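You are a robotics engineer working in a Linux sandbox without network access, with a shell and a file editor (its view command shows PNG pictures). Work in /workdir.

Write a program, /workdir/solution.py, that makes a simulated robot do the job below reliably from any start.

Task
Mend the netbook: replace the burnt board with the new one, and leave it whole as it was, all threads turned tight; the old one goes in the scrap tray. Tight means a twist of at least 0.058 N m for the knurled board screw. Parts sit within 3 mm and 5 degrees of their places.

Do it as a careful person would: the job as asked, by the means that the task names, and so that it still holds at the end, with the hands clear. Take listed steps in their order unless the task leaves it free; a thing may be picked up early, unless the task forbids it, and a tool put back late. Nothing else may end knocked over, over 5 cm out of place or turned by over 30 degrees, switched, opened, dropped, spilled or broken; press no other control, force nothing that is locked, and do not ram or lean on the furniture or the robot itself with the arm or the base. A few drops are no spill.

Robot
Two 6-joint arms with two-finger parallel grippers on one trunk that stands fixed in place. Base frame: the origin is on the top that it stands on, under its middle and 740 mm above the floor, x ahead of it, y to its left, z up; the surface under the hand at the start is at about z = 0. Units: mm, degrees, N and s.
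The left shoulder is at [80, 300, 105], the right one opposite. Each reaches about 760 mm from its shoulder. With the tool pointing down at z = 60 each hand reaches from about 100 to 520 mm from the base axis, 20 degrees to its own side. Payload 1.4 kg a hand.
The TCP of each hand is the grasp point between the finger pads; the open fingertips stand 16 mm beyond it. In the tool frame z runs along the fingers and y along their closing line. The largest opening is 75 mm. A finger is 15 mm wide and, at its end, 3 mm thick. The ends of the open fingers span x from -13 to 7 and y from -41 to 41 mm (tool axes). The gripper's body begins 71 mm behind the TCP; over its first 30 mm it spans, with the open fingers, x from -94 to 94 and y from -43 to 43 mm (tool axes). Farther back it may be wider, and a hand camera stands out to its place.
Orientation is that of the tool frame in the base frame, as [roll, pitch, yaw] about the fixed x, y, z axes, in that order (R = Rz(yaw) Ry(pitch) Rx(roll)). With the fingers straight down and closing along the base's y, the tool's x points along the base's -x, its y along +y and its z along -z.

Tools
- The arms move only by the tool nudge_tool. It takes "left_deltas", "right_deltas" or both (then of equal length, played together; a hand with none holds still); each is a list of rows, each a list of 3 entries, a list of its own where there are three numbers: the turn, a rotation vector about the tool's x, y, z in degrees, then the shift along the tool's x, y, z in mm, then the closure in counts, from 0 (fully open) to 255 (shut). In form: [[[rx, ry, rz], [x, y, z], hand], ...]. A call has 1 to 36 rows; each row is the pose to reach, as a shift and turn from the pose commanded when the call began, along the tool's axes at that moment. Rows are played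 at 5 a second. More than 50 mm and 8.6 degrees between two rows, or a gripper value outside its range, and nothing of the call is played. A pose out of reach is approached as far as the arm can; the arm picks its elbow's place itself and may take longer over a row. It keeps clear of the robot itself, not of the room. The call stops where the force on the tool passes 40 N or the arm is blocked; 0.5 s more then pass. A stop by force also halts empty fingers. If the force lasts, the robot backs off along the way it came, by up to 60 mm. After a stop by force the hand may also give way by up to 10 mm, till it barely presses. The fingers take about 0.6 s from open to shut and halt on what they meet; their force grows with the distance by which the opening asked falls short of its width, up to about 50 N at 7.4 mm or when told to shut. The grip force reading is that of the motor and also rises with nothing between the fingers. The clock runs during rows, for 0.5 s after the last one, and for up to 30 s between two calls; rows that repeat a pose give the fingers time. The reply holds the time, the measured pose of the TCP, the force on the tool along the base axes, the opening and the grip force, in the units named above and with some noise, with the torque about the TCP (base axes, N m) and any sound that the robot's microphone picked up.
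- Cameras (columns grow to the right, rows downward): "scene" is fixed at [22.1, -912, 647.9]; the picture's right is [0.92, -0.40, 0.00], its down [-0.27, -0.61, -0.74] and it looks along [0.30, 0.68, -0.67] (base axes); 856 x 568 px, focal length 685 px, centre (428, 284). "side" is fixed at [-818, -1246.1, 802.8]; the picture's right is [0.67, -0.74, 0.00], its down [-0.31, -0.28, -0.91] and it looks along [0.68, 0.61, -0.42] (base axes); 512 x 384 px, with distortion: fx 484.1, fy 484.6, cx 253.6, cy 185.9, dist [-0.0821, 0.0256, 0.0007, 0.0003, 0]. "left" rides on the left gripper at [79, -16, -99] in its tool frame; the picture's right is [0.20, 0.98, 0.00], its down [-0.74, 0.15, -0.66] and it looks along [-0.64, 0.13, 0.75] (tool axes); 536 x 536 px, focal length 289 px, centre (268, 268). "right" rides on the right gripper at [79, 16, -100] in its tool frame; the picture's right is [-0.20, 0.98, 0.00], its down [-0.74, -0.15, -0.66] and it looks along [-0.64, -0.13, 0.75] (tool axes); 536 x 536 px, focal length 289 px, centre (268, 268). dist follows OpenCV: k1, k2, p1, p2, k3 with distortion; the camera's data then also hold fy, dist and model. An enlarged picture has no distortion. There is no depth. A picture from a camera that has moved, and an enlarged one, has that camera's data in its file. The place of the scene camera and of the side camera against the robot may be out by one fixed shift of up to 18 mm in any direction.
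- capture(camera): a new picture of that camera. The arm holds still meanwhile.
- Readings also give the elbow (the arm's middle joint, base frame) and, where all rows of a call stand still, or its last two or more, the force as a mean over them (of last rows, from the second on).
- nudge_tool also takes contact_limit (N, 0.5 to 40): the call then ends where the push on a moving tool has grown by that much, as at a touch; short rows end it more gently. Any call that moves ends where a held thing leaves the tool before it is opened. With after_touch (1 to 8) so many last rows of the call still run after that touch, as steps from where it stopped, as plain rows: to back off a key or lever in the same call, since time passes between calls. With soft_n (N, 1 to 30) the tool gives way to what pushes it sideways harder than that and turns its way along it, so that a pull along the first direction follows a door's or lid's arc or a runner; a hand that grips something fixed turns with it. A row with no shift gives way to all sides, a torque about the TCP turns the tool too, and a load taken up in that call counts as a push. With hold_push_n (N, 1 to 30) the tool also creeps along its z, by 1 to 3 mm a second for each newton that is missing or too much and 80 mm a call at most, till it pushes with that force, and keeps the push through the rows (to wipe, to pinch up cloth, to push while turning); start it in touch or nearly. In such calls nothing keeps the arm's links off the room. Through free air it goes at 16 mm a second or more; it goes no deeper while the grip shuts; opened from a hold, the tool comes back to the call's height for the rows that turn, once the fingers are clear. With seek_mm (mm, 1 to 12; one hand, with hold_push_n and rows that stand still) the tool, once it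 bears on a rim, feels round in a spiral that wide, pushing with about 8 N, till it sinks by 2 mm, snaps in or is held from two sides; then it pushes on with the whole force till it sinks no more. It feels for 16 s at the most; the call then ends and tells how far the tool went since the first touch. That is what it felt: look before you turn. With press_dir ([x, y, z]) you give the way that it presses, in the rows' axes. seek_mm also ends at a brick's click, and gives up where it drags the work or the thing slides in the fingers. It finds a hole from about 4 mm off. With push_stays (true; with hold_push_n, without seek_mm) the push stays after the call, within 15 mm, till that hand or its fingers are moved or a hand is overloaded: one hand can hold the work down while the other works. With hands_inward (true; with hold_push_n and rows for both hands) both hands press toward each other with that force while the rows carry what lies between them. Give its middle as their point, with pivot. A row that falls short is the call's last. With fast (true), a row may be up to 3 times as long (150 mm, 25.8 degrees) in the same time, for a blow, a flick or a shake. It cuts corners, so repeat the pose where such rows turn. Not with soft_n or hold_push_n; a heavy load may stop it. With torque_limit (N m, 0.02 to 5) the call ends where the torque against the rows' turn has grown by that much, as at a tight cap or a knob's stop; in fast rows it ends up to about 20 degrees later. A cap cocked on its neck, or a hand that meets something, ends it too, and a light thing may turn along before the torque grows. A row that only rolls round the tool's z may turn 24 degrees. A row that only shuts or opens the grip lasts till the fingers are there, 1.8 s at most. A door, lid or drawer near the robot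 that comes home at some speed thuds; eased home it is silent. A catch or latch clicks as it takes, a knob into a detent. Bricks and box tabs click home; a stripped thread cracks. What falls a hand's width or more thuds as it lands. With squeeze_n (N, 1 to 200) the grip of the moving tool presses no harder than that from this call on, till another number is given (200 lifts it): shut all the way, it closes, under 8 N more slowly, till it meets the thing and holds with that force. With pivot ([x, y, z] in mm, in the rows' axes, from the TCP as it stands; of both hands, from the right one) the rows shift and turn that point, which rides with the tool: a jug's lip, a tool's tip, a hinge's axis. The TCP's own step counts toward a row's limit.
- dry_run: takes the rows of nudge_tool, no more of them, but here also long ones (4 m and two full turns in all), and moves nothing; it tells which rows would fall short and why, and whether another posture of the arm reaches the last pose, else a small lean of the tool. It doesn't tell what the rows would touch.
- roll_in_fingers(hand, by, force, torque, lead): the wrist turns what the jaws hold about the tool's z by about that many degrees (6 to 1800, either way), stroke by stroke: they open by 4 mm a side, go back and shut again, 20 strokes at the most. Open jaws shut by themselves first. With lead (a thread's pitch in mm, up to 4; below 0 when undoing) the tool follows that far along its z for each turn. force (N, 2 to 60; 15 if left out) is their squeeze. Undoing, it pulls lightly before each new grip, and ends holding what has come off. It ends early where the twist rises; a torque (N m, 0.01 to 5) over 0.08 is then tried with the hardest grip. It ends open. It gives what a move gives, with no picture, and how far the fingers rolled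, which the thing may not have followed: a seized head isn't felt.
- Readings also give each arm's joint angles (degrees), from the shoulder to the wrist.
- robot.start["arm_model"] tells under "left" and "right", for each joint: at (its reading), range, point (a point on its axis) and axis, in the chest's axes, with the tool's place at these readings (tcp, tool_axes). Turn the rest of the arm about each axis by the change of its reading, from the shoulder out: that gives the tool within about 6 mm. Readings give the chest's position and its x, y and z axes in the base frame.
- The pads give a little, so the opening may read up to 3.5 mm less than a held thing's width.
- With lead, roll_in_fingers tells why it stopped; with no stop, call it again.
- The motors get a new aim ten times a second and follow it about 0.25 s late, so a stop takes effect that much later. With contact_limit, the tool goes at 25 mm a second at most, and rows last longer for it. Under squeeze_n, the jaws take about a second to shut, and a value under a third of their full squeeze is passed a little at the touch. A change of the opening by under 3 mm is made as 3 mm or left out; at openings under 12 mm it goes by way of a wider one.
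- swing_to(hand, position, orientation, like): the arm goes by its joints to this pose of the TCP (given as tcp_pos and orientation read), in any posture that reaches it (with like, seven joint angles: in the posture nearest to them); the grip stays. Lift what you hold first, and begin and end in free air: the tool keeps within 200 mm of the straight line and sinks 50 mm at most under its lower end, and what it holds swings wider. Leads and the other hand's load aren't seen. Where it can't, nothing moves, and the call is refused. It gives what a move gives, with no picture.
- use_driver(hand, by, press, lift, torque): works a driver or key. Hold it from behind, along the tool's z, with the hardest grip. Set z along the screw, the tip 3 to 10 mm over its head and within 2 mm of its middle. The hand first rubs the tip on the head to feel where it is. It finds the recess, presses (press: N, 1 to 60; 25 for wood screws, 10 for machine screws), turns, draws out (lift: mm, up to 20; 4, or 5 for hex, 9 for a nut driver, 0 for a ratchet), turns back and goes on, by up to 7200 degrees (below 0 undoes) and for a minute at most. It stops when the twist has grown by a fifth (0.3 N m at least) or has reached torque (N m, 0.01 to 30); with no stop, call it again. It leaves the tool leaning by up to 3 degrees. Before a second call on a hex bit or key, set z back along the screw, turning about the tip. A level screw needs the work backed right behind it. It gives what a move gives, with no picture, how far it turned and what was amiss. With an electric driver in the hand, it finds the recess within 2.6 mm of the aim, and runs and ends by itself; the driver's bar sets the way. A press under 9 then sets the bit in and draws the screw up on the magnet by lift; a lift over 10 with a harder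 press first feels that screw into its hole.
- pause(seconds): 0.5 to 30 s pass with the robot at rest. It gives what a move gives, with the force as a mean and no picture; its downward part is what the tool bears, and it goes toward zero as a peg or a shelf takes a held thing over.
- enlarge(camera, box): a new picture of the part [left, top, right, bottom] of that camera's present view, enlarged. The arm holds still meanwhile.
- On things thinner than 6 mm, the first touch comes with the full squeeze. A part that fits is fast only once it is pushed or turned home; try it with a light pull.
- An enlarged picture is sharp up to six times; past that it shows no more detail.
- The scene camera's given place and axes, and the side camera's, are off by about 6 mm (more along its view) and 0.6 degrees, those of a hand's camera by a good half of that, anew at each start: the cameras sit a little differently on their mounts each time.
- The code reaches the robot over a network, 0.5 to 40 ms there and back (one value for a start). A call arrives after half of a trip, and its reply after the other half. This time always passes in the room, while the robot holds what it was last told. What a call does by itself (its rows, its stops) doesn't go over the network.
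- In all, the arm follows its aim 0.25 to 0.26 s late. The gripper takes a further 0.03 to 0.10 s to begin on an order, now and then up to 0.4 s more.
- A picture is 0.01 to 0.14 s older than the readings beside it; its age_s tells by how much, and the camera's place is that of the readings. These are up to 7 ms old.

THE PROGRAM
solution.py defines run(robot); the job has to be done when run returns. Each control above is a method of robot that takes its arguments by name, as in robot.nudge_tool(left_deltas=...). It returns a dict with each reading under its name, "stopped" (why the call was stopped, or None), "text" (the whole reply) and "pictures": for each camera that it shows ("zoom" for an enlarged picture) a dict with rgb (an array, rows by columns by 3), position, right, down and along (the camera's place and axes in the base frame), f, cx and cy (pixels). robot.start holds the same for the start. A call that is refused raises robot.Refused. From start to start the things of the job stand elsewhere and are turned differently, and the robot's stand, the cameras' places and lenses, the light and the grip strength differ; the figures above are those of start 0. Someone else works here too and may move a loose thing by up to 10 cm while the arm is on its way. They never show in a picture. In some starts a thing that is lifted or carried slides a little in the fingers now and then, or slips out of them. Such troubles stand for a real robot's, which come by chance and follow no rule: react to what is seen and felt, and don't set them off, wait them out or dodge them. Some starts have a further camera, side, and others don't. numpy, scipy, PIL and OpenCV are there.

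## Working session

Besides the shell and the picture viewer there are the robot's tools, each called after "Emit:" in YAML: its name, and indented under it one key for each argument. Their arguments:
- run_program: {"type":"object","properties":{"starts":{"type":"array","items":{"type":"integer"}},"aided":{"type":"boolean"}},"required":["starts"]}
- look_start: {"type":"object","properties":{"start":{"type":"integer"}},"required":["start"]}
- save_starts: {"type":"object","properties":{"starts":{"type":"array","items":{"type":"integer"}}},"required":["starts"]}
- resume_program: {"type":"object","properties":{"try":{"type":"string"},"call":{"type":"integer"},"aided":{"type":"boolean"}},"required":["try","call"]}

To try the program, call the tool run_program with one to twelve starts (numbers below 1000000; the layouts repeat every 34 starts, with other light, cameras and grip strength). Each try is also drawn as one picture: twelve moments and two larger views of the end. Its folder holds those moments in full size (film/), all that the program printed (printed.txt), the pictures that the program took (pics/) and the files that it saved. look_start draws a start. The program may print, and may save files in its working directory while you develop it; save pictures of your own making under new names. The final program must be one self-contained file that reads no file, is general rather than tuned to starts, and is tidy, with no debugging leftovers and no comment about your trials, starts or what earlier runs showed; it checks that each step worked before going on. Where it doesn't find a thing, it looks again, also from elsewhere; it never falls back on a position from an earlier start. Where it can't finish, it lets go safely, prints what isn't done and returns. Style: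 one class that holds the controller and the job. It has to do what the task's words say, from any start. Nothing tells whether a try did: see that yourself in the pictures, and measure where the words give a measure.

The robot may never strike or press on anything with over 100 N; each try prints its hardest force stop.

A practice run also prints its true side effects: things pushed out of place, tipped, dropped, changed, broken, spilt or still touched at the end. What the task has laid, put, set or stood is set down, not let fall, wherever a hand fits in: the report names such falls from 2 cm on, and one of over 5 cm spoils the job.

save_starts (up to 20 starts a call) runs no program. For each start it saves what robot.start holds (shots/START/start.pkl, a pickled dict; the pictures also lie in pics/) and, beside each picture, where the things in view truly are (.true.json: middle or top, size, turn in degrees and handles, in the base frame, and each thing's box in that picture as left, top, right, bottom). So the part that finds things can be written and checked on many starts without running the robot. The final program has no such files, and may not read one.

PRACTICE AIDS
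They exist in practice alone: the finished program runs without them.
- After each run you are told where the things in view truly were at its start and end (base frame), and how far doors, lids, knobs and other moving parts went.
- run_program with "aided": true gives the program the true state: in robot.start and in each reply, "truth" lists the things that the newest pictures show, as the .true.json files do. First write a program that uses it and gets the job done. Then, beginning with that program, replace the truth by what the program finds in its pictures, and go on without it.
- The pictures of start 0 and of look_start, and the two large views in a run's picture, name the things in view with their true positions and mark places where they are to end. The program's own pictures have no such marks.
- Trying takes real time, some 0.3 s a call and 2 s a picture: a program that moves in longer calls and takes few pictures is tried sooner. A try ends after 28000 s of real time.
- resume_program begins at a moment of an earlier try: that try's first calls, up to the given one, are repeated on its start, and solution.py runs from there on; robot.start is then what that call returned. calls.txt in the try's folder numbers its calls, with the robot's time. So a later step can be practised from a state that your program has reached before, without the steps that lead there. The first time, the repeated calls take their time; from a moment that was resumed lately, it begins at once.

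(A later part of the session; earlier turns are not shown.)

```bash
    def travel(self, target):
        """Go up to a safe height, swing over by the joints, and come down to the target."""
        up = self.aim_for(raised(self.hand, max(0, CRUISE - self.hand[2, 3])))
        self.play = np.zeros(6)
        over = self.aim_for(raised(target, max(0, CRUISE - target[2, 3])))
        first, last = self.solve(up), self.solve(over)
        turn = np.abs(last - first)
        count = int(max(turn[0] / 5, turn[1:5].max() / 6, abs(np.dot(last - first, [1, 0, 0, 0, 0, -1])) / 6.5)) + 1
        swing = [self.drawn_in(joints) if turn[0] > 20 else self.chain(joints)[0]
                 for joints in np.linspace(first, last, count + 1)]
        rows = self.straight(self.command, up, 12)
        for pose, stride in [(pose, 40) for pose in swing] + [(over, 25), (self.aim_for(target), 12)]:
            if norm(gap(pose, rows[-1])) > 0.01:
                rows += self.straight(rows[-1], pose, stride)
        self.send(rows)
        self.sag += 0.15 * (self.lag - self.sag)

    def press(self, push, depth):
        """Go straight down, by depth at the most, until the tool pushes this hard or a catch clicks."""
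        floor, idle = self.hand[2, 3] - depth, max(self.upthrust, 0) + 1
        self.sounds = ''
        while self.upthrust < idle + push and self.hand[2, 3] > floor and 'click' not in self.sounds:
            if self.read[2, 3] - self.command[2, 3] > 5 + push:
                break
            self.send([raised(self.command, -1.5)])

    def relax(self):
        self.send(self.straight(self.command, self.chain(self.joints + self.sag)[0], 10))

    def fingers(self, opening, **limits):
        self.opening = opening
        self.send([self.command], **limits)

'''
open('src/d_control.py','w').write(s)
EOF
cat > src/e_looking.py <<'EOF'
    # --------------------------------------------------------------------------- looking

    def look(self, at=None, zoom=1.0):
        """A picture from the hand, whole or enlarged round a point, with the gripper masked."""
        hand = self.hand
        if at is None:
            picture = self.robot.capture(camera='right')['pictures']['right']
        else:
            half = np.array([self.lens['cx'], self.lens['cy']])
            local = apply(inv(hand @ self.mount), at)
            middle = np.clip(half + self.lens['f'] * local[:2] / local[2], half / zoom, 2 * half - half / zoom)
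            box = np.r_[middle - half / zoom, middle + half / zoom].round().astype(int).tolist()
            picture = self.robot.enlarge(camera='right', box=box)['pictures']['zoom']
        view = make_view(picture, hand @ self.mount)
        for sign in (-1, 1):
            for part in (FINGER[1:7], np.vstack([FINGER[[0, 1, 6, 7]], FINGER_ROOT])):
                hide(view, apply(hand, finger(part, sign, self.width)))
        hide(view, apply(hand, corners(-43, 0, 104, 130, -95, -69)))
        return view

    def look_at(self, x, y, turn=0, distance=110):
        """Go to where this place on the table is in plain view, and take a picture; None if out of reach."""
        for lean in (0, 10, -10, 20, -20, 30, 40):
            pose = (downward(x, y, 0, self.bearing((x, y)) + turn) @ rigid(turn=(0, -lean, 0))
                    @ rigid((-10, 0, -distance)))
            if self.freedom(pose) > 3 and (pose[0, 3] < 100 or lean >= 30 and pose[0, 3] < 170):
                self.travel(pose)
                if self.opening < WIDEST:
                    self.fingers(WIDEST)
                view = self.look()
                self.update_map(view)
                return view
        return None

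    def calibrate_camera(self):
        """Find how the camera sits on the hand, from the outline of the open fingers."""
        view = self.look(apply(self.hand, (0, 0, -10)), 1.6)
        view.camera = self.mount
        view.hidden[:] = 0
        outline, _, normals, _ = in_sight(view, fingers_outline(self.width), np.eye(4))
        shade = cv2.GaussianBlur(np.log(view.image.mean(axis=2) + 10), (0, 0), 2)
        shifts = np.mgrid[-15:15.1:1.5, -9:9.1:1.5, -15:15.1:1.5].reshape(3, -1).T
        pixels = project(view, outline[:, :3] + shifts[:, None])[0]
        contrast = sample(shade, pixels + 5 * normals) - sample(shade, pixels - 5 * normals)
        shift = shifts[np.clip(contrast, -0.5, 0.5).mean(axis=1).argmax()]
        found = fit(view, fingers_outline(self.width), rigid(shift), (10, 0.4), 3, self.mount[:3, 3])
        if found.share > 0.8:
            self.mount = inv(found.pose) @ self.mount
        return found.share > 0.8

    def take_bearings(self, view, landmark=None, slack=(1.5, 0.7), reach=4):
        """Correct the hand's pose, and the view's, by the netbook or by another fixed thing."""
        if landmark:
            outline = placed(landmark.pose, landmark.outline)
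        else:
            seated = [part for part in self.parts if part.seated]
            outline = np.vstack([in_sight(behind(view, seated), CASE, np.eye(4))[0]]
                                + [placed(part.pose, part.outline) for part in seated])
        for scale in (1, 2.5):
            found = fit(view, outline, np.eye(4), np.multiply(slack, scale), reach * scale, self.hand[:3, 3])
            if found.share > 0.5 and found.count > 40:
                (self.learn if found.count > 350 else self.settle)(inv(found.pose) @ self.hand)
                view.camera = self.hand @ self.mount
                return
        raise RuntimeError('the %s is not seen where it should be' % (landmark.name if landmark else 'netbook'))

    def refit(self, view, item):
        """Correct the pose of a thing that is near where it was last seen."""
        for slack, reach in (((2, 1.5), 4), ((6, 6), 10)):
            found = fit(view, item.outline, item.pose, slack, reach, detail=2 if item is self.tray else 0.8)
            if found.share > 0.55 and found.count > 30:
                item.pose = found.pose
                return
        raise RuntimeError('the %s is not where it was last seen' % item.name)

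    def observe(self, item=None, landmark=None):
        """Take a picture, and correct by it the poses of the hand, of its load and of this thing."""
        view = self.look()
        if self.load:
            self.load.pose = self.hand @ self.grip
            if hasattr(self.load, 'seat'):
                self.refit(view, self.load)
                self.grip = inv(self.hand) @ self.load.pose
            view = behind(view, [self.load])
        if landmark or np.all(np.abs(self.hand[:2, 3]) < (90, 130)):
            self.take_bearings(view, landmark)
        if self.load:
            self.load.pose = self.hand @ self.grip
        if item:
            self.refit(view, item)
        return view

    def spot(self, view, item, middle):
        """Seek a thing anywhere near this middle in the picture. Tells whether it is there."""
        coarse = item is self.tray
        slack = (6, 6, 6, 5, 5, 5) if hasattr(item, 'seat') else (8, 8, 2, 1, 1, 6)
        guesses = candidates(view, item.outline, 4 * hasattr(item, 'seat'), item.face, middle, 220,
                             range(-180, 180, 4) if hasattr(item, 'seat') else range(-90, 90, 4), 4, 5 if coarse else 2)
        fits = [fit(view, item.outline, pose, slack, 12 if coarse else 6, detail=2 if coarse else 0.8)
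                for pose in guesses + [item.pose] * (item.pose is not None)]
        for found in sorted(fits, key=lambda found: -found.count):
            if found.share < 0.6 or found.count < 0.25 * len(item.outline) or not -12 < found.pose[2, 3] < 40:
                continue
            if item.outline is not BOARD['outline'] or is_scorched(view, found.pose) == (item is self.burnt):
                item.pose = found.pose
                return True
        return False

    def lookouts(self):
        """Places all round the arm from which the whole work area is seen, the near ones first."""
        polar = [(250, -100), (250, -60), (400, -50), (230, 25), (250, 65), (390, 50), (430, 30), (540, 35),
                 (300, -10), (390, -80), (520, -35), (520, 55)]
        return [self.shoulder + radius * flat(yaw=angle)[:2, 0] for radius, angle in polar]

    def find(self, item):
        """Look for a thing where it was last seen, then everywhere, and end with it in plain view."""
        for turn in (0, 50, -50):
            for place in ([] if item.pose is None else [item.pose[:2, 3]]) + self.lookouts():
                view = self.look_at(*place, turn)
                if view and self.spot(view, item, place):
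                    if norm(item.pose[:2, 3] - place) < 50:
                        return
                    view = self.look_at(*item.pose[:2, 3], turn)
                    if not view or self.spot(view, item, item.pose[:2, 3]):
                        return
        raise RuntimeError('the %s is nowhere to be seen' % item.name)

    def update_map(self, view):
        """Note where the picture shows bare table."""
        image, valid = top_view(view, 0, self.map_middle, MAP_RADIUS, MAP_CELL)
        bare = valid & (norm(tint(image) - self.table_tint, axis=2) < 0.2)
        cells = np.moveaxis(np.indices(bare.shape), 0, 2) * MAP_CELL - MAP_RADIUS + self.map_middle
        slant = norm(cells - view.camera[:2, 3], axis=2) / view.camera[2, 3]
        self.bare = np.where(valid & (slant < 0.7), bare, self.bare | bare & (slant < 1.6))

    def room_for(self, part, poses):
        """How far from anything else the part would lie at each of these poses."""
        bare = cv2.medianBlur(self.bare.astype(np.uint8), 3)
        for item in self.parts + [self.rack, self.tray]:
            if item is not part and item.pose is not None:
                cells = (apply(item.pose, np.vstack(item.solids))[:, :2] - self.map_middle + MAP_RADIUS) / MAP_CELL
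                cv2.fillConvexPoly(bare, cv2.convexHull(cells[:, ::-1].round().astype(np.int32)), 0)
        room = MAP_CELL * cv2.distanceTransform(bare, cv2.DIST_L2, 5)
        points = np.vstack([np.mgrid[low[0]:high[0]:5j, low[1]:high[1]:8j, 0:1].reshape(3, -1).T
                            for low, high in (solid[[0, -1]] for solid in part.solids)])
        cells = (np.array([apply(pose, points)[:, :2] for pose in poses]) - self.map_middle + MAP_RADIUS) / MAP_CELL
        return sample(room, cells[..., ::-1]).min(axis=1)

EOF
cat > src/f_handling.py <<'EOF'
    # -------------------------------------------------------------------- handling parts

    def line_up(self, goal, tolerance, item=None, landmark=None, radius=50):
        """Look and correct until the hand is at the goal, which is a function of what is seen."""
        for attempt in range(10):
            self.observe(item, landmark)
            miss = gap(goal(), self.hand)
            sideways = norm(miss[:2]) + radius * np.radians(abs(miss[5]))
            if max(sideways, abs(miss[2]) / 2.5, norm(miss[3:5]) / 2.5) < tolerance * (1 + attempt / 8):
                return
            self.creep(goal())
        raise RuntimeError('the hand does not come to rest at its aim')

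    def within_reach(self, hand):
        return min(self.freedom(hand), self.freedom(raised(hand, max(0, CRUISE - hand[2, 3])))) > 2

    def choose_grip(self, part, pose, goals, leans=range(0, 45, 5)):
        """The most upright grip (the tool in the part's axes, and the width) that also reaches a goal."""
        for lean in leans:
            for *place, width in part.grips:
                grip = pinch(*place, lean)
                if self.within_reach(pose @ grip) and (not goals or self.goal_for(grip, goals) is not None):
                    return grip, width
        return None

    def goal_for(self, grip, goals):
        return next((goal for goal in goals if tilt_of(grip) < 18 and self.within_reach(goal @ grip)), None)

    def hold(self, item, width, squeeze):
        self.fingers(0, squeeze_n=squeeze)
        if not -4 < self.width - width < 2:
            self.fingers(width + 8)
            raise RuntimeError('the fingers did not close properly on the %s' % item.name)
        self.load, self.grip, self.held_width = item, inv(self.hand) @ item.pose, self.width
        item.seated = False

    def let_go(self):
        self.relax()
        self.load = None
        self.fingers(min(self.width + 9, WIDEST))
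        self.move(raised(self.hand, 30))

    def pick(self, part, goals=()):
        """Find a part, grip it and lift it clear."""
        if not part.seated:
            self.find(part)
        choice = self.choose_grip(part, part.pose, goals) or self.choose_grip(part, part.pose, ())
        if not choice:
            raise RuntimeError('the %s is out of reach' % part.name)
        grip, width = choice
        self.travel(raised(part.pose @ grip, 32))
        self.opening = width + (8 if part.seated and width > 40 else 14)
        seated, part.seated = part.seated, False
        self.observe(part)
        part.seated = seated
        self.move(raised(part.pose @ grip, 15))
        self.line_up(lambda: raised(part.pose @ grip, 15), 1.5, part, radius=20)
        self.move(part.pose @ grip, 5)
        self.line_up(lambda: part.pose @ grip, 0.8, part, radius=20)
        self.hold(part, width, 35)
        self.move(raised(self.hand, 14), 3)
        self.observe()

    def set_down(self, pose):
        """Lower the load until it rests about at this pose, and let go."""
        part = self.load
        self.move(raised(pose @ inv(self.grip), 6), 6)
        self.press(3, 16)
        self.let_go()
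        self.observe(part)

    def free_place(self, goals):
        """A pose on the bare table for the load, from which it can be taken on to a goal."""
        part = self.load
        poses = [flat(*self.shoulder) @ flat(yaw=angle) @ flat(radius, yaw=yaw) for radius in range(170, 400, 15)
                 for angle in range(-115, 61, 4) for yaw in range(-180, 180, 15)]
        poses = [pose for pose in poses if pose[0, 3] < 60 and pose[1, 3] < 280]
        room = self.room_for(part, poses)
        merit = np.minimum(room, 35) - 0.02 * np.array([norm(pose[:2, 3] - part.pose[:2, 3]) for pose in poses])
        for index in np.argsort(-merit):
            if room[index] > 10 and self.freedom(poses[index] @ inv(self.grip)) > 8:
                if self.within_reach(poses[index] @ inv(self.grip)) and self.choose_grip(part, poses[index], goals, [0]):
                    return poses[index]
        raise RuntimeError('there is no free place for the %s' % part.name)

    def park(self, goals):
        """Set the load down on the bare table."""
        for _ in range(4):
            pose = self.free_place(goals)
            self.travel(raised(pose @ inv(self.grip), 42))
            self.update_map(self.observe())
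            if self.room_for(self.load, [pose])[0] > 6:
                return self.set_down(pose)
        raise RuntimeError('the places chosen for the %s were not free' % self.load.name)

    def fetch(self, part, goals):
        """Get a part into the hand so that it can be put at one of the goals, and give that goal."""
        for _ in range(3):
            if not self.load:
                self.pick(part, goals)
            goal = self.goal_for(inv(self.grip), goals)
            if goal is not None:
                return goal
            self.park(goals)
        raise RuntimeError('no grip brings the %s to its place' % part.name)

    def set_aside(self, part):
        if not self.load:
            self.pick(part, [part.seat] * part.seated)
        self.park([part.seat])

    def clear_rack(self):
        """Move the new board away if it lies on the screw rack, and find the rack."""
        if not self.load:
            self.find(self.new)
            self.spot(self.look(), self.rack, self.new.pose[:2, 3])
        if self.load or self.rack.pose is None or any(
                np.all(np.abs(hole[:2]) < (72, 87)) for hole in apply(inv(self.new.pose) @ self.rack.pose, RACK_HOLES)):
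            self.set_aside(self.new)
        self.find(self.rack)
        self.rack.pose = flat(*self.rack.pose[:2, 3], 0, yaw_of(self.rack.pose))

    def scrap(self):
        """Lay the burnt board in the scrap tray."""
        if not self.load:
            self.find(self.tray)
        goal = self.fetch(self.burnt, [self.tray.pose @ flat(0, 0, 4, yaw) for yaw in (0, 180)])
        inside = inv(self.tray.pose) @ goal
        self.travel(raised(goal @ inv(self.grip), 40))
        try:
            self.line_up(lambda: raised(self.tray.pose @ inside @ inv(self.grip), 36), 3, self.tray)
        except RuntimeError:
            if self.load:
                self.park(())
            raise
        self.set_down(self.tray.pose @ inside)
        self.observe(self.tray)
        rim = apply(inv(self.tray.pose) @ self.burnt.pose, self.burnt.solids[0])
        if np.any(np.abs(rim) > (68, 81, 16)):
            raise RuntimeError('the burnt board does not lie flat in the tray')

    def is_home(self, part):
        miss = gap(part.pose, part.seat)
        return norm(miss[:2]) < 1.8 and miss[2] < 1.3 and norm(miss[3:]) < 2

    def install(self, part):
        """Put a part onto its pins or into its guides, and press it home."""
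        self.fetch(part, [part.seat])
        self.travel(raised(part.seat @ inv(self.grip), 25))
        self.observe()
        self.move(raised(part.seat @ inv(self.grip), 9), 6)
        self.line_up(lambda: raised(part.seat @ inv(self.grip), 8), 0.7)
        self.press(4, 12)
        self.observe()
        if part.pose[2, 3] - part.seat[2, 3] < 3 and 'click' not in self.sounds:
            self.press(part.push - 4, 6)
            self.observe()
        if not self.is_home(part):
            raise RuntimeError('the %s did not go home' % part.name)
        self.let_go()
        self.observe(part)
        part.seated = self.is_home(part)
        if not part.seated:
            raise RuntimeError('the %s does not sit in its place' % part.name)

EOF
cat > src/g_screws.py <<'EOF'
    # ---------------------------------------------------------------------------- screws

    def see_head(self, screw, radius=4):
        """Measure a screw's place and turn in an enlarged picture. Gives by how much it had turned."""
        view = self.look(screw.pose[:3, 3], 5)
        view.hidden[:] = 0
        pose = find_cross(view, screw.pose, radius)
        if pose is None:
            raise RuntimeError('the %s is not where it should be' % screw.name)
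        ray = pose[:3, 3] - view.camera[:3, 3]
        trust = (1, 1, 1) if screw is self.load else (1, 1, 0.05)
        pose[:3, 3] += ray * np.dot(trust * ray, screw.pose[:3, 3] - pose[:3, 3]) / np.dot(trust * ray, ray)
        turn, screw.pose = wrap(yaw_of(pose) - yaw_of(screw.pose)), pose
        if screw is self.load:
            self.grip = inv(self.hand) @ pose
        return turn

    @staticmethod
    def on_head(hole, height, yaw):
        """The tool's pose for gripping a screw whose head stands this high over its hole."""
        return pinch(hole[0], hole[1], hole[2] + max(2.3, height + 1.5), yaw)

    def stroke_ends(self, hole):
        """The least and the greatest yaw of the strokes at this hole."""
        middle = self.bearing(hole)
        middle += np.mean([self.joints_for(self.on_head(hole, 0, middle + turn))[5] for turn in (-100, 100)])
        return middle - STROKE / 2, middle + STROKE / 2

    def straddle(self, screw, hole, height, yaw, landmark=None):
        """Bring the open fingers round the head of a screw."""
        self.travel(raised(self.on_head(hole, height, yaw), 20))
        self.fingers(19)
        self.line_up(lambda: raised(self.on_head(hole, height, yaw), 16), 1.8, landmark=landmark, radius=5)
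        screw.pose = flat(*hole) @ flat(z=height + HEAD)
        self.see_head(screw)
        height = screw.pose[2, 3] - hole[2] - HEAD
        self.move(self.on_head(hole, height, yaw), 5)
        self.line_up(lambda: self.on_head(hole, height, yaw), 0.7, landmark=landmark, radius=5)
        self.see_head(screw)

    def roll(self, hole, heights, yaws, opening):
        """Shut or open the fingers, and then turn them about a screw's axis."""
        count = int(abs(yaws[1] - yaws[0]) / (23 if opening else 16)) + 2
        rows = [self.aim_for(raised(self.on_head(hole, height, yaw), 0))
                for height, yaw in np.linspace((heights[0], yaws[0]), (heights[1], yaws[1]), count)[1:]]
        self.opening = opening
        self.send([self.command] + rows, fast=True, squeeze_n=55)

    def stroke(self, screw, hole, start, end):
        """Turn a screw, let go and turn back. Gives by how much it fell short, and the twist that was read."""
        height = screw.pose[2, 3] - hole[2] - HEAD
        after = float(np.clip(height + PITCH * (end - start) / 360, 0, PITCH * TURNS))
        self.roll(hole, (height, after), (start, end), 0)
        twist = self.reply['right_moment'][2]
        if not 6 < self.width < 12:
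            raise RuntimeError('the fingers lost the head of the %s' % screw.name)
        self.roll(hole, (after, after), (end, start), 19)
        screw.pose = flat(*hole) @ flat(z=after + HEAD, yaw=yaw_of(screw.pose) + end - start)
        self.line_up(lambda: self.on_head(hole, after, start), 1.5, radius=0)
        return abs(self.see_head(screw)), twist

    def lift_screw(self, screw, landmark=None):
        """Grip the screw between the fingers and pull lightly. Tells whether it came out."""
        self.hold(screw, 10, 45)
        pose = screw.pose
        self.observe(landmark=landmark)
        screw.pose = pose
        self.see_head(screw)
        start = self.hand
        for _ in range(5):
            self.send([raised(self.command, 2)])
            if self.upthrust < -9:
                break
        self.see_head(screw)
        if screw.pose[2, 3] - pose[2, 3] < 4:
            self.move(start)
            self.load, screw.pose = None, pose
            self.fingers(19)
            return False
        self.move(raised(start, 20), 5)
        return True

    def insert(self, hole, yaw, depth, landmark=None):
        """Put the shank of the screw in the fingers this deep into a hole."""
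        screw = self.load

        def above(height, shift=0.0):
            upright = flat(*hole, yaw) @ flat(shift, 0, height + SHANK + HEAD)
            return upright @ flat(yaw=-yaw_of(inv(self.grip))) @ inv(self.grip)

        self.travel(above(12))
        self.observe(landmark=landmark)
        for shift in (0, 0, 0.8, -0.8, 1.6, -1.6):
            self.see_head(screw)
            self.move(above(2.5, shift), 5)
            self.line_up(lambda: above(1.5, shift), 0.4, landmark=landmark, radius=0)
            self.press(3, depth + 4)
            self.observe(landmark=landmark)
            self.see_head(screw)
            if hole[2] + SHANK + HEAD - screw.pose[2, 3] > depth - 1.3:
                return
        raise RuntimeError('the %s does not go into its hole' % screw.name)

    def undo(self, index):
        """Unscrew a screw from the burnt board and stand it in the rack."""
        screw, hole = self.screws[index], apply(self.burnt.pose, SCREW_HOLES[index])
        if not self.load:
            low, high = self.stroke_ends(hole)
            self.straddle(screw, hole, 0, low)
            left = TURNS - max(0, screw.pose[2, 3] - hole[2] - HEAD - 0.8) / PITCH
            while left > 0 or not self.lift_screw(screw):
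                if left < -3:
                    raise RuntimeError('the %s does not come loose' % screw.name)
                self.stroke(screw, hole, low, high)
                left -= STROKE / 360
        stand = apply(self.rack.pose, RACK_HOLES[index])
        self.insert(stand, self.bearing(stand), SHANK, self.rack)
        self.let_go()
        self.observe(landmark=self.rack)
        screw.pose = flat(*stand) @ flat(z=HEAD)
        self.see_head(screw)

    def set_screw(self, index):
        """Take a screw from the rack and stand it in its hole in the new board."""
        screw, hole = self.screws[index], apply(self.new.pose, SCREW_HOLES[index])
        if not self.load:
            stand = apply(self.rack.pose, RACK_HOLES[index])
            self.straddle(screw, stand, 0, self.bearing(stand), self.rack)
            if not self.lift_screw(screw, self.rack):
                raise RuntimeError('the %s does not come out of the rack' % screw.name)
        self.insert(hole, self.bearing(hole), SHANK - PITCH * TURNS)
        self.let_go()

    def tighten(self, index):
        """Turn a screw down until the fingers slip on its head, and measure the twist that this takes."""
        screw, hole = self.screws[index], apply(self.new.pose, SCREW_HOLES[index])
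        low, high = self.stroke_ends(hole)
        self.straddle(screw, hole, PITCH * TURNS, high)
        slips = 0
        for _ in range(18):
            shortfall, _ = self.stroke(screw, hole, high, low)
            slips = slips + 1 if shortfall > 20 else 0
            if slips == 2:
                break
        if slips < 2 or screw.pose[2, 3] - hole[2] - HEAD > 1.2:
            raise RuntimeError('the %s does not draw tight' % screw.name)
        twists = []
        for opening in (19, 0):
            readings = []
            for start in np.linspace(high, low, 9)[:-1]:
                self.roll(hole, (0, 0), (start, start - STROKE / 8), opening)
                readings.append(self.reply['right_moment'][2])
            self.roll(hole, (0, 0), (low, high), 19)
            twists.append(np.mean(readings))
        screw.twist = twists[1] - twists[0]
        if screw.twist < TIGHT:
            raise RuntimeError('the %s took a twist of only %.3f N m' % (screw.name, screw.twist))

EOF
cat > src/h_job.py <<'EOF'
    # ------------------------------------------------------------------------------- job

    def get_ready(self):
        """Calibrate the camera, find the netbook, and calibrate the arm by looking at it from all sides."""
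        self.base, self.offsets, self.play, self.samples = np.eye(4), np.zeros(6), np.zeros(6), []
        self.opening = WIDEST
        for radius, angle in ((230, -62), (230, -85), (230, 50), (300, -70)):
            self.travel(flat(*self.shoulder, 0, angle) @ downward(radius, 0, 100, -28))
            if self.calibrate_camera():
                break
        else:
            raise RuntimeError('the camera does not see the fingers clearly')
        for radius, angle in ((210, 0), (210, 25), (210, -25), (290, 0)):
            self.travel(flat(*self.shoulder, 0, angle) @ downward(radius, 0, 140, 0))
            view = self.look()
            guesses = candidates(view, NETBOOK, 0, 20, self.hand[:2, 3], 180, range(-180, 180, 3))
            found = max((fit(view, NETBOOK, pose, (10, 4), 8, self.hand[:3, 3]) for pose in guesses),
                        key=lambda found: found.count)
            if found.share > 0.5 and found.count > 400:
                break
        else:
            raise RuntimeError('the netbook is nowhere to be seen')
        hand = inv(found.pose) @ self.hand
        self.base = inv(flat(*found.pose[:2, 3], 0, yaw_of(found.pose)))
        self.learn(hand)
        self.map_middle = self.shoulder
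        views = []
        for place in ((-20, 0, 125, -45), (20, 20, 80, -90), (0, 0, 70, 0), (0, -40, 70, 45), (0, 60, 100, 90)):
            self.travel(downward(*place))
            views.append(self.look())
            self.take_bearings(views[-1], slack=(4, 2), reach=6)
        ring = rectangle(LIGHT, 0, 0, 230, 310, 0, spacing=5)
        self.table_tint = np.median(np.vstack([tint(sample(view.image, in_sight(view, ring, np.eye(4))[1]))
                                               for view in views]), axis=0)
        for view in views:
            self.update_map(view)

    def survey(self):
        """Look round for bare table, the tray, the rack and the new board."""
        for place in self.lookouts()[6::-1]:
            view = self.look_at(*place)
            for item in (self.new, self.rack, self.tray):
                if view and item.pose is None:
                    self.spot(view, item, place)

    def inspect(self):
        """Check from above that all parts sit in their places."""
        self.travel(downward(0, 10, 110, -90))
        self.fingers(WIDEST)
        view = self.observe()
        for part in (self.new, self.cooler, self.battery):
            self.refit(view, part)
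            miss = gap(part.pose, part.seat)
            if norm(miss[:3]) > 3 or norm(miss[3:]) > 5:
                raise RuntimeError('the %s is out of its place' % part.name)

    def steps(self):
        steps = [('finding the netbook', self.get_ready), ('looking round', self.survey),
                 ('taking the battery out', self.set_aside, self.battery),
                 ('taking the cooler off', self.set_aside, self.cooler),
                 ('clearing the screw rack', self.clear_rack)]
        steps += [('undoing screw %d' % (index + 1), self.undo, index) for index in range(3)]
        steps += [('scrapping the burnt board', self.scrap), ('fitting the new board', self.install, self.new)]
        for index in range(3):
            steps += [('setting screw %d' % (index + 1), self.set_screw, index),
                      ('tightening screw %d' % (index + 1), self.tighten, index)]
        return steps + [('fitting the cooler', self.install, self.cooler),
                        ('fitting the battery', self.install, self.battery), ('the last check', self.inspect)]

    def attempt(self, name, action, *arguments):
        """Do a step, and again if something goes wrong. Tells whether it worked."""
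        for _ in range(5):
            try:
                action(*arguments)
                return True
            except (RuntimeError, self.robot.Refused) as trouble:
                print('Trouble in %s: %s.' % (name, trouble))
        return False

    def withdraw(self):
        """Set down whatever is still held, and lift the hand clear."""
        if self.load:
            self.press(3, CRUISE + 20)
            self.let_go()
        self.move(raised(self.hand, max(0, 100 - self.hand[2, 3])))

    def repair(self):
        steps = self.steps()
        while steps and self.attempt(*steps[0]):
            steps.pop(0)
        self.attempt('withdrawing', self.withdraw)
        print('Not done: %s.' % ', '.join(step[0] for step in steps) if steps else 'The netbook is mended.')


def run(robot):
    NetbookRepair(robot).repair()
EOF
cat > dev/harness.py <<'EOF'

# ======== development harness
import pickle, time, os, traceback, sys
np.set_printoptions(precision=2,suppress=True,linewidth=220)
TR=open('trace.txt','w',buffering=1); SPY=[None]
def tr(*a): print(SPY[0].n,*a,file=TR)
class Spy:
    def __init__(s,robot,n=0): s._r=robot; s.start=robot.start; s.Refused=robot.Refused; s.n=n; s.log=[]; s.job=None; s.truth=None; SPY[0]=s
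    def __getattr__(s,name):
        def call(**k):
            j=s.job; cmd=j.command.copy(); s.n+=1
            r=getattr(s._r,name)(**k); s.truth=r.get('truth')
            e=dict(n=s.n,name=name,args=k,cmd=cmd,reply={a:b for a,b in r.items() if a not in('pictures','text') and not a.startswith('left')})
            if r.get('heard') or r.get('stopped'): tr('!!',r.get('heard'),r.get('stopped'))
            if r.get('pictures'):
                p=dict(list(r['pictures'].values())[0]); os.makedirs('v',exist_ok=True); cv2.imwrite('v/%d.jpg'%s.n,p.pop('rgb')[...,::-1],[cv2.IMWRITE_JPEG_QUALITY,96,cv2.IMWRITE_JPEG_SAMPLING_FACTOR,0x111111])
                e.update(pic=p,hand=j.hand,mount=j.mount,joints=j.joints,width=j.width)
            s.log.append(e); return r
        return call
    def true(s,name): return [(t['centre'],t['yaw'],t['tilt']) for t in s.truth or [] if name in t['name'] and 'centre' in t]
def P6(T): return None if T is None else np.r_[T[:3,3],tilt_of(T),yaw_of(T)]
FITS=[]
_fit=fit
def fit(*a,**k):
    f=_fit(*a,**k); FITS.append('%d/%.2f'%(f.count,f.share)); return f
def traced(name,after):
    if not hasattr(NetbookRepair,name): return
    orig=getattr(NetbookRepair,name)
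    def w(j,*a,**k):
        n=len(FITS); pre=SimpleNamespace(hand=j.hand,grip=j.grip,n=SPY[0].n,poses=[getattr(x,'pose',None) for x in a])
        try: r=orig(j,*a,**k)
        except RuntimeError as e: tr('  ',name,'FAILED',e,FITS[n:][-6:]); raise
        tr('  ',name,*after(j,pre,a,r,' '.join(FITS[n:][-6:]))); return r
    setattr(NetbookRepair,name,w)
traced('calibrate_camera',lambda j,p,a,r,f:(f,j.mount[:3,3]))
traced('take_bearings',lambda j,p,a,r,f:(f,gap(j.hand,p.hand),'at',P6(j.hand)))
traced('refit',lambda j,p,a,r,f:(a[1].name,f,gap(a[1].pose,p.poses[1]),'at',P6(a[1].pose)))
traced('spot',lambda j,p,a,r,f:(a[1].name,r,f,P6(a[1].pose) if r else ''))
traced('see_head',lambda j,p,a,r,f:(f,gap(a[0].pose,p.poses[0]),'at',P6(a[0].pose),'grip',j.grip[:3,3] if j.load else ''))
traced('line_up',lambda j,p,a,r,f:('calls',SPY[0].n-p.n,gap(a[0](),j.hand)))
traced('press',lambda j,p,a,r,f:(a,'calls',SPY[0].n-p.n,gap(j.hand,p.hand)[:3],'F',j.reply['right_contact_force'],'over %.1f'%(j.read[2,3]-j.command[2,3]),j.sounds))
traced('travel',lambda j,p,a,r,f:(P6(a[0]),'miss',gap(a[0],j.hand)[:3],'lag',j.lag,'F',j.reply['right_contact_force']))
traced('hold',lambda j,p,a,r,f:(a[0].name,j.width,j.reply['right_finger_force']))
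traced('roll',lambda j,p,a,r,f:(P6(j.hand),j.width,j.reply['right_finger_force'],'F',j.reply['right_contact_force'],'Mz',j.reply['right_moment'][2],'t',j.reply['clock']))
traced('tighten',lambda j,p,a,r,f:('twist',getattr(j.screws[a[0]],'twist',None)))
traced('free_place',lambda j,p,a,r,f:(P6(r),j.room_for(j.load,[r])))
traced('lift_screw',lambda j,p,a,r,f:(r,))
def checkpoint(job,label):
    pickle.dump({k:v for k,v in vars(job).items() if k!='robot'},open('state_%d.pkl'%job.robot.n,'wb')); tr('## checkpoint',label,'t',job.reply['clock'])
def session(robot,body,resume=None):
    spy=Spy(robot,resume[1] if resume else 0)
    if resume:
        job=NetbookRepair.__new__(NetbookRepair); vars(job).update(pickle.load(open('/workdir/runs/%s/state_%d.pkl'%resume,'rb'))); job.robot=spy
        for items,m in (([job.battery],BATTERY),([job.cooler],COOLER),([job.burnt,job.new],BOARD),([job.rack],RACK),([job.tray],TRAY),(job.screws,SCREW)):
            for it in items: vars(it).update(m)
    else: job=NetbookRepair(spy)
    spy.job=job; t=time.time()
    try: body(job)
    except Exception: print(traceback.format_exc()[-900:]); tr(traceback.format_exc())
    checkpoint(job,'end'); pickle.dump(spy.log,open('log.pkl','wb')); print('real time',round(time.time()-t),'cpu',round(time.process_time()))
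def whole(j,until=None,skip=()):
    j.done=getattr(j,'done',[])
    for step in j.steps():
        if step[0] in j.done or any(s in step[0] for s in skip): continue
        tr('====',step[0])
        if not j.attempt(*step): print('GAVE UP at',step[0]); return
        j.done.append(step[0]); checkpoint(j,'after '+step[0])
        if until and until in step[0]: return
    j.withdraw(); print('mended; twists',[round(float(getattr(s,'twist',0)),3) for s in j.screws])
EOF
echo 'def run(robot): session(robot,whole)' > dev/x.py; dev/build.sh dev/harness.py dev/x.py; df -h /workdir | tail -1; du -sh runs
```

```text
/dev/vda        252G  1.9G   80G   3% /
238M	runs
```

Emit:
run_program:
  starts: [0,1]
  aided: true

```text
start 0: the program ran to its end; ended at 63 s after 61 calls; force stops 0; side effects: none; picture: runs/014_start0/film.png
truly, at the start (base frame, mm): new board middle [408.0, 28.0, 16.0], turned -103.0 degrees; knurled board screw middle [403.0, -167.0, 19.0], turned -90.0 degrees; knurled board screw middle [336.0, -167.0, 19.0], turned -90.0 degrees; knurled board screw middle [336.0, -272.0, 19.0], turned -90.0 degrees; netbook cooler middle [382.0, -303.0, 20.0], turned -90.0 degrees; netbook battery middle [289.0, -257.0, 18.0], turned -90.0 degrees; burnt board middle [366.0, -219.0, 21.0], turned -90.0 degrees; scrap top [354.0, -526.0, 4.0], turned -112.0 degrees; red power plug middle [292.0, 223.0, 6.0], turned 180.0 degrees; netbook leaflet middle [595.0, -293.0, 133.0], turned -94.0 degrees; yellow network plug middle [327.0, 167.0, 7.0], turned 180.0 degrees; wiring chart middle [603.0, 375.0, 133.0], turned -90.0 degrees; black power plug middle [222.0, 218.0, 6.0], turned 180.0 degrees; green data plug middle [257.0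, 163.0, 5.0], turned 180.0 degrees; scrap tray middle [354.0, -526.0, 13.0], turned -112.0 degrees; blue data plug middle [187.0, 173.0, 5.0], turned 180.0 degrees
truly, at the end (base frame, mm): new board middle [408.0, 28.0, 16.0], turned -103.0 degrees; knurled board screw middle [403.0, -167.0, 19.0], turned -90.0 degrees; knurled board screw middle [336.0, -167.0, 19.0], turned -90.0 degrees; knurled board screw middle [336.0, -272.0, 19.0], turned -90.0 degrees; netbook cooler middle [382.0, -303.0, 20.0], turned -90.0 degrees; netbook battery middle [289.0, -257.0, 18.0], turned -90.0 degrees; burnt board middle [366.0, -219.0, 21.0], turned -90.0 degrees; scrap top [354.0, -526.0, 4.0], turned -112.0 degrees; red power plug middle [292.0, 223.0, 6.0], turned 180.0 degrees; yellow network plug middle [327.0, 167.0, 7.0], turned 180.0 degrees; foam pad middle [395.0, -2.0, 5.0], turned -79.0 degrees; wiring chart middle [603.0, 375.0, 133.0], turned -90.0 degrees; black power plug middle [222.0, 218.0, 6.0], turned 180.0 degrees; netbook leaflet middle [595.0, -293.0, 133.0], turned -94.0 degrees; green data plug middle [257.0, 163.0, 5.0], turned 180.0 degrees; blue data plug middle [187.0, 173.0, 5.0], turned 180.0 degrees
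Trouble in taking the battery out: the battery is not where it was last seen.
Trouble in taking the battery out: the battery is out of reach.
Trouble in taking the battery out: the battery is out of reach.
Trouble in taking the battery out: the battery is out of reach.
Trouble in taking the battery out: the battery is out of reach.
GAVE UP at taking the battery out
real time 57 cpu 13

start 1: the program ran to its end; ended at 155 s after 97 calls; force stops 4, the hardest at 57 N; side effects: nb scrap is still touched; picture: runs/014_start1/film.png
truly, at the start (base frame, mm): new board middle [288.0, 55.0, 17.0], turned 157.0 degrees; knurled board screw middle [353.0, -167.0, 19.0], turned -90.0 degrees; knurled board screw middle [286.0, -167.0, 19.0], turned -90.0 degrees; knurled board screw middle [286.0, -272.0, 19.0], turned -90.0 degrees; netbook cooler middle [332.0, -303.0, 20.0], turned -90.0 degrees; netbook battery middle [239.0, -257.0, 18.0], turned -90.0 degrees; burnt board middle [316.0, -219.0, 21.0], turned -90.0 degrees; scrap top [238.0, -520.0, 4.0], turned -76.0 degrees; netbook leaflet middle [532.0, -240.0, 133.0], turned -89.0 degrees; wiring chart middle [553.0, 375.0, 133.0], turned -90.0 degrees; red power plug middle [242.0, 223.0, 6.0], turned 180.0 degrees; yellow network plug middle [277.0, 167.0, 7.0], turned 180.0 degrees; green data plug middle [207.0, 163.0, 5.0], turned 180.0 degrees; black power plug middle [172.0, 218.0, 6.0], turned 180.0 degrees; scrap tray middle [238.0, -520.0, 13.0], turned -76.0 degrees; foam pad middle [338.0, -21.0, 5.0], turned -116.0 degrees
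truly, at the end (base frame, mm): new board middle [288.0, 55.0, 17.0], turned 157.0 degrees; knurled board screw middle [353.0, -167.0, 19.0], turned -90.0 degrees; knurled board screw middle [286.0, -167.0, 19.0], turned -90.0 degrees; knurled board screw middle [286.0, -272.0, 19.0], turned -90.0 degrees; netbook cooler middle [332.0, -303.0, 20.0], turned -90.0 degrees; netbook battery middle [239.0, -257.0, 18.0], turned -90.0 degrees; burnt board middle [316.0, -219.0, 21.0], turned -90.0 degrees; scrap top [239.0, -520.0, 4.0], turned -76.0 degrees; scrap tray middle [239.0, -520.0, 13.0], turned -76.0 degrees; wiring chart middle [553.0, 375.0, 133.0], turned -90.0 degrees; red power plug middle [242.0, 223.0, 6.0], turned 180.0 degrees; yellow network plug middle [277.0, 167.0, 7.0], turned 180.0 degrees; green data plug middle [207.0, 163.0, 5.0], turned 180.0 degrees; black power plug middle [172.0, 218.0, 6.0], turned 180.0 degrees; blue data plug middle [137.0, 173.0, 5.0], turned 180.0 degrees; foam pad middle [338.0, -21.0, 5.0], turned -116.0 degrees
Trouble in finding the netbook: the netbook is nowhere to be seen.
Trouble in taking the battery out: the battery is not where it was last seen.
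Trouble in taking the battery out: the arm stopped in row 14 (right hand): the force on the tool passed its limit at 57 N (the readings are from after the stop); the commanded pose is now the measured one.
Trouble in taking the battery out: the arm stopped in row 3 (right hand): the force on the tool passed its limit at 46 N (the readings are from after the stop); the commanded pose is now the measured one.
Trouble in taking the battery out: the arm stopped in row 4 (right hand): the force on the tool passed its limit at 46 N (the readings are from after the stop); the commanded pose is now the measured one.
Trouble in taking the battery out: the arm stopped in row 4 (right hand): the force on the tool passed its limit at 47 N (the readings are from after the stop); the commanded pose is now the measured one.
GAVE UP at taking the battery out
real time 105 cpu 11
```

```bash
cd /workdir; cut -c1-210 runs/014_start0/trace.txt | head -52; echo; cut -c1-210 runs/014_start1/trace.txt | head -24
```

```text
0 ==== finding the netbook
1    travel [ 168.08 -503.28  100.      0.    -90.  ] miss [  37.88 -204.48  -30.6 ] lag [-66.75  35.67 -17.16 -18.01   0.2   23.05] F [0.9, 0.1, 2.7]
2    calibrate_camera 126/0.76 [ 78.92  16.33 -99.54]
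4    travel [  80.15 -529.32  100.      0.   -113.  ] miss [-232.85 -230.82  -13.7 ] lag [-96.62   0.76   5.4   -5.55   0.06   8.65] F [-4.1, 0.2, -2.3]
5    calibrate_camera 132/0.80 [ 78.92  16.33 -99.54]
7    travel [ 207.94 -124.01  100.      0.     22.  ] miss [135.54  98.99 -19.7 ] lag [-53.8   39.46 -20.66 -17.69   0.53  21.64] F [-0.3, 6.9, 8.9]
8    calibrate_camera 156/0.94 [  77.13   17.17 -101.  ]
10    travel [ 270.1 -300.2  140.     0.    -0. ] miss [ 153.3 -308.3   20.1] lag [-106.6   -12.16   16.17   -3.02   -0.05    1.97] F [0.1, -6.1, -2.0]
13    travel [ 250.42 -211.45  140.      0.     25.  ] miss [  40.82 -240.95   -6.1 ] lag [-77.04 -26.29  40.73 -12.7   -0.39 -21.74] F [-2.8, -5.9, -2.8]
16    travel [ 250.42 -388.95  140.      0.    -25.  ] miss [  -3.47 -442.75    7.5 ] lag [-125.88  -37.01   52.74  -13.26    0.61  -55.54] F [-4.1, -6.1, -3.8]
19    travel [ 350.1 -300.2  140.     0.    -0. ] miss [ -53.3 -127.3    7.8] lag [-75.44 -21.8   35.27 -12.14   0.17 -24.4 ] F [-8.6, -2.3, -4.3]
21    travel [-20.   0. 125.   0. -45.] miss [-103.23  -98.89   -3.14] lag [-78.89 -41.41  60.8  -20.23  -0.99  18.52] F [-6.1, -2.8, -4.3]
22    take_bearings 707/0.78 [ 1.03 -1.97 -0.24 -0.06  0.02 -0.23] at [ 84.26  96.92 127.91   2.16   1.6 ]
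23    travel [ 20.  20.  80.   0. -90.] miss [-64.52 -82.62 -47.19] lag [-80.8  -44.12  75.45 -32.22  -1.11  69.53] F [-8.4, -3.2, -4.6]
24    take_bearings 663/0.76 [ 0.78 -1.55 -0.11 -0.02 -0.   -0.26] at [ 85.3  101.07 127.08   1.91   2.47]
25    travel [ 0.  0. 70.  0. -0.] miss [ -76.67 -109.25  -59.09] lag [-81.11 -42.26  78.46 -37.59  -1.29  -0.37] F [0.1, -0.9, -1.7]
26    take_bearings 628/0.75 [ 0.85 -1.   -0.97 -0.17  0.06 -0.25] at [ 77.52 108.25 128.12   2.31   8.99]
27    travel [  0. -40.  70.   0.  45.] miss [ -79.33 -150.58  -60.23] lag [-85.46 -48.64  88.92 -41.27  -1.53 -48.27] F [-5.8, -3.2, -4.0]
28    take_bearings 571/0.75 [ 0.5  -0.88  0.13 -0.13  0.01 -0.16] at [ 79.83 109.69 130.35   1.76   9.13]
29    travel [  0.  60. 100.   0.  90.] miss [-80.11 -50.09 -29.46] lag [-64.76 -54.22  91.15 -38.2   -1.78 -78.03] F [4.2, 1.2, 0.7]
30    take_bearings 565/0.74 [ 0.16 -0.2  -0.62 -0.09  0.09 -0.06] at [ 80.28 109.89 128.84   1.89   9.14]
30 ## checkpoint after finding the netbook t 42.0
30 ==== looking round
31    travel [ 89.   173.49 106.79  20.    30.  ] miss [  6.26  66.18 -23.73] lag [-60.02 -43.19  77.86 -55.8   -1.92 -28.11] F [3.0, 1.4, 0.1]
32    spot new board False 264/0.64 89/0.24 67/0.16 66/0.17 
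32    spot screw rack False 45/0.26 38/0.22 19/0.11 27/0.15 
32    spot scrap tray False 43/0.43 51/0.65 39/0.42 10/0.15 
33    travel [-14.21 264.27 110.07  10.    50.  ] miss [-97.24 157.46 -20.57] lag [-38.54 -40.27  73.24 -47.26  -2.19 -30.16] F [1.4, 1.9, -0.2]
34    spot new board False 77/0.19 84/0.20 81/0.18 51/0.13 
34    spot screw rack False 21/0.12 32/0.18 28/0.16 36/0.20 
34    spot scrap tray False 46/0.46 28/0.30 37/0.35 35/0.49 
35    travel [-149.07  208.24  110.      0.     65.  ] miss [-231.54  105.2   -20.55] lag [-18.37 -58.99  98.91 -46.11  -2.25 -33.42] F [5.4, 3.0, 0.4]
36    spot new board False 270/0.64 58/0.15 84/0.22 112/0.25 
36    spot screw rack False 38/0.22 24/0.14 21/0.12 23/0.13 
36    spot scrap tray False 44/0.43 51/0.61 40/0.43 24/0.25 
37    travel [-41.43  74.03 110.     0.    25.  ] miss [-125.32  -17.25  -23.4 ] lag [-49.64 -66.33 108.89 -48.77  -2.65 -37.45] F [2.6, 1.0, -0.1]
38    spot new board False 276/0.65 89/0.24 60/0.15 86/0.19 
38    spot screw rack False 32/0.18 23/0.13 27/0.15 32/0.18 
38    spot scrap tray False 34/0.32 39/0.54 36/0.50 36/0.50 
39    travel [  -7.78 -326.73  110.07   10.    -50.  ] miss [ -92.22 -416.85  -23.72] lag [-123.31  -46.31   83.67  -53.72   -2.87  -40.34] F [-1.8, 1.0, -3.0]
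40    spot new board False 64/0.23 39/0.11 64/0.16 42/0.11 
40    spot screw rack False 56/0.32 55/0.32 54/0.31 28/0.16 
40    spot scrap tray False 47/0.57 46/0.52 26/0.38 13/0.19 
41    travel [-128.95 -252.57  110.      0.    -60.  ] miss [-213.06 -352.95  -25.46] lag [-144.79  -67.37  113.47  -53.33   -2.59  -42.67] F [-3.2, -2.2, -1.9]
42    spot new board False 50/0.13 50/0.12 67/0.19 58/0.15 
42    spot screw rack False 66/0.38 66/0.38 20/0.11 34/0.19 
42    spot scrap tray False 37/0.55 38/0.57 38/0.57 39/0.51 
43    travel [-304.1  -283.45  110.      0.   -100.  ] miss [-390.   -386.95  -25.48] lag [-167.57  -71.66  116.22  -55.58   -2.58  -44.49] F [-7.5, -2.5, -4.3]
44    spot new board False 0/0.00 0/0.00 0/0.00 0/0.00 
44    spot screw rack False 0/0.00 0/0.00 0/0.00 0/0.00 
44    spot scrap tray False 2/0.12 1/0.08 1/0.05 1/0.06 
44 ## checkpoint after looking round t 52.1

0 ==== finding the netbook
1    travel [ 168.18 -503.08  100.      0.    -90.  ] miss [  37.58 -204.88  -30.3 ] lag [-66.68  35.62 -17.2  -17.92   0.29  22.82] F [0.3, -0.2, 2.0]
2    calibrate_camera 80/0.51 [ 78.94  16.51 -99.59]
4    travel [  80.25 -529.12  100.      0.   -113.  ] miss [-230.95 -229.52  -17.6 ] lag [-96.22   0.86   6.09  -6.72   0.2    8.7 ] F [-3.7, -0.4, -1.3]
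5    calibrate_camera 154/0.94 [ 80.5   12.91 -98.11]
6    travel [ 270.2 -300.   140.     0.    -0. ] miss [ 177.1 -188.1  -13.6] lag [-102.49    8.57   -1.66   -6.81   -0.03    1.56] F [1.6, 2.0, -0.3]
9    travel [ 250.52 -211.25  140.      0.     25.  ] miss [471.32 -75.75 -20.8 ] lag [-157.67  -20.72   33.78  -12.5    -0.17  -10.89] F [-2.3, 1.0, 2.3]
13    travel [ 250.52 -388.75  140.      0.    -25.  ] miss [ 530.52 -179.95  -12.9 ] lag [120.84 -28.84  43.31 -13.51  -0.06 -33.86] F [7.0, -1.9, -3.4]
17    travel [ 350.2 -300.   140.     0.    -0. ] miss [464.    2.3 -12.6] lag [164.91  37.77 -23.24 -13.39  -0.1  238.57] F [-2.5, 2.3, 2.0]
21    travel [ 168.18 -503.08  100.      0.    -90.  ] miss [ 217.88 -411.28  -32.9 ] lag [  7.26 -87.45  -8.62  95.53   0.41 118.65] F [-1.3, 2.7, 2.7]
22    calibrate_camera 119/0.72 [ 80.5   12.91 -98.11]
25    travel [  80.25 -529.12  100.      0.   -113.  ] miss [ 259.75 -325.52  -77.9 ] lag [124.1   -3.29  13.71  -9.6    0.67 -48.36] F [0.4, -1.7, -0.9]
26    calibrate_camera 129/0.78 [ 80.5   12.91 -98.11]
28    travel [ 208.04 -123.81  100.      0.     22.  ] miss [205.74  43.19 -39.6 ] lag [-30.96  17.26  -6.55 -12.31  -1.03 -32.68] F [0.8, 1.8, 1.6]
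29    calibrate_camera 133/0.80 [ 80.53  12.72 -98.26]
31    travel [ 270.2 -300.   140.     0.    -0. ] miss [ 132.7 -212.     1.6] lag [-49.24  -5.43   2.53   1.99  -1.74 -31.81] F [-3.2, -3.7, -3.3]
33    travel [-20.   0. 125.   0. -45.] miss [ 212.78 -235.79   -7.39] lag [-80.07 -15.97  14.73  -0.58  -2.46 -12.85] F [0.0, -3.7, -1.9]
34    take_bearings 551/0.79 [-0.6  -1.26 -0.38 -0.09  0.06 -0.13] at [-233.38  234.53  132.01    2.8    11.95]
36    travel [ 20.  20.  80.   0. -90.] miss [ 262.32 -212.71  -48.96] lag [-93.1  -15.13  23.84 -11.2   -2.85  27.7 ] F [-1.0, -5.5, -1.6]
37    take_bearings 552/0.81 [-0.69 -0.68 -0.16 -0.18 -0.03  0.14] at [-243.01  232.03  128.8     3.26   12.24]
39    travel [ 0.  0. 70.  0. -0.] miss [ 238.36 -100.91  -75.69] lag [-103.25   13.97    6.84  -22.34   -3.88  -17.  ] F [1.6, 2.6, 2.2]
40    take_bearings 517/0.65 [-0.79  0.72  1.2  -0.28  0.23 -0.13] at [-239.16  101.63  146.89    2.94   52.12]
41    travel [  0. -40.  70.   0.  45.] miss [ 250.37 -133.94  -78.53] lag [-121.49   15.56    9.42  -26.84   -4.45  -68.55] F [0.9, -0.6, 1.9]
42    take_bearings 518/0.63 [ 0.57 -0.15 -0.69 -0.08  0.13 -0.01] at [-249.8    93.78  147.83    3.14   56.08]
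```

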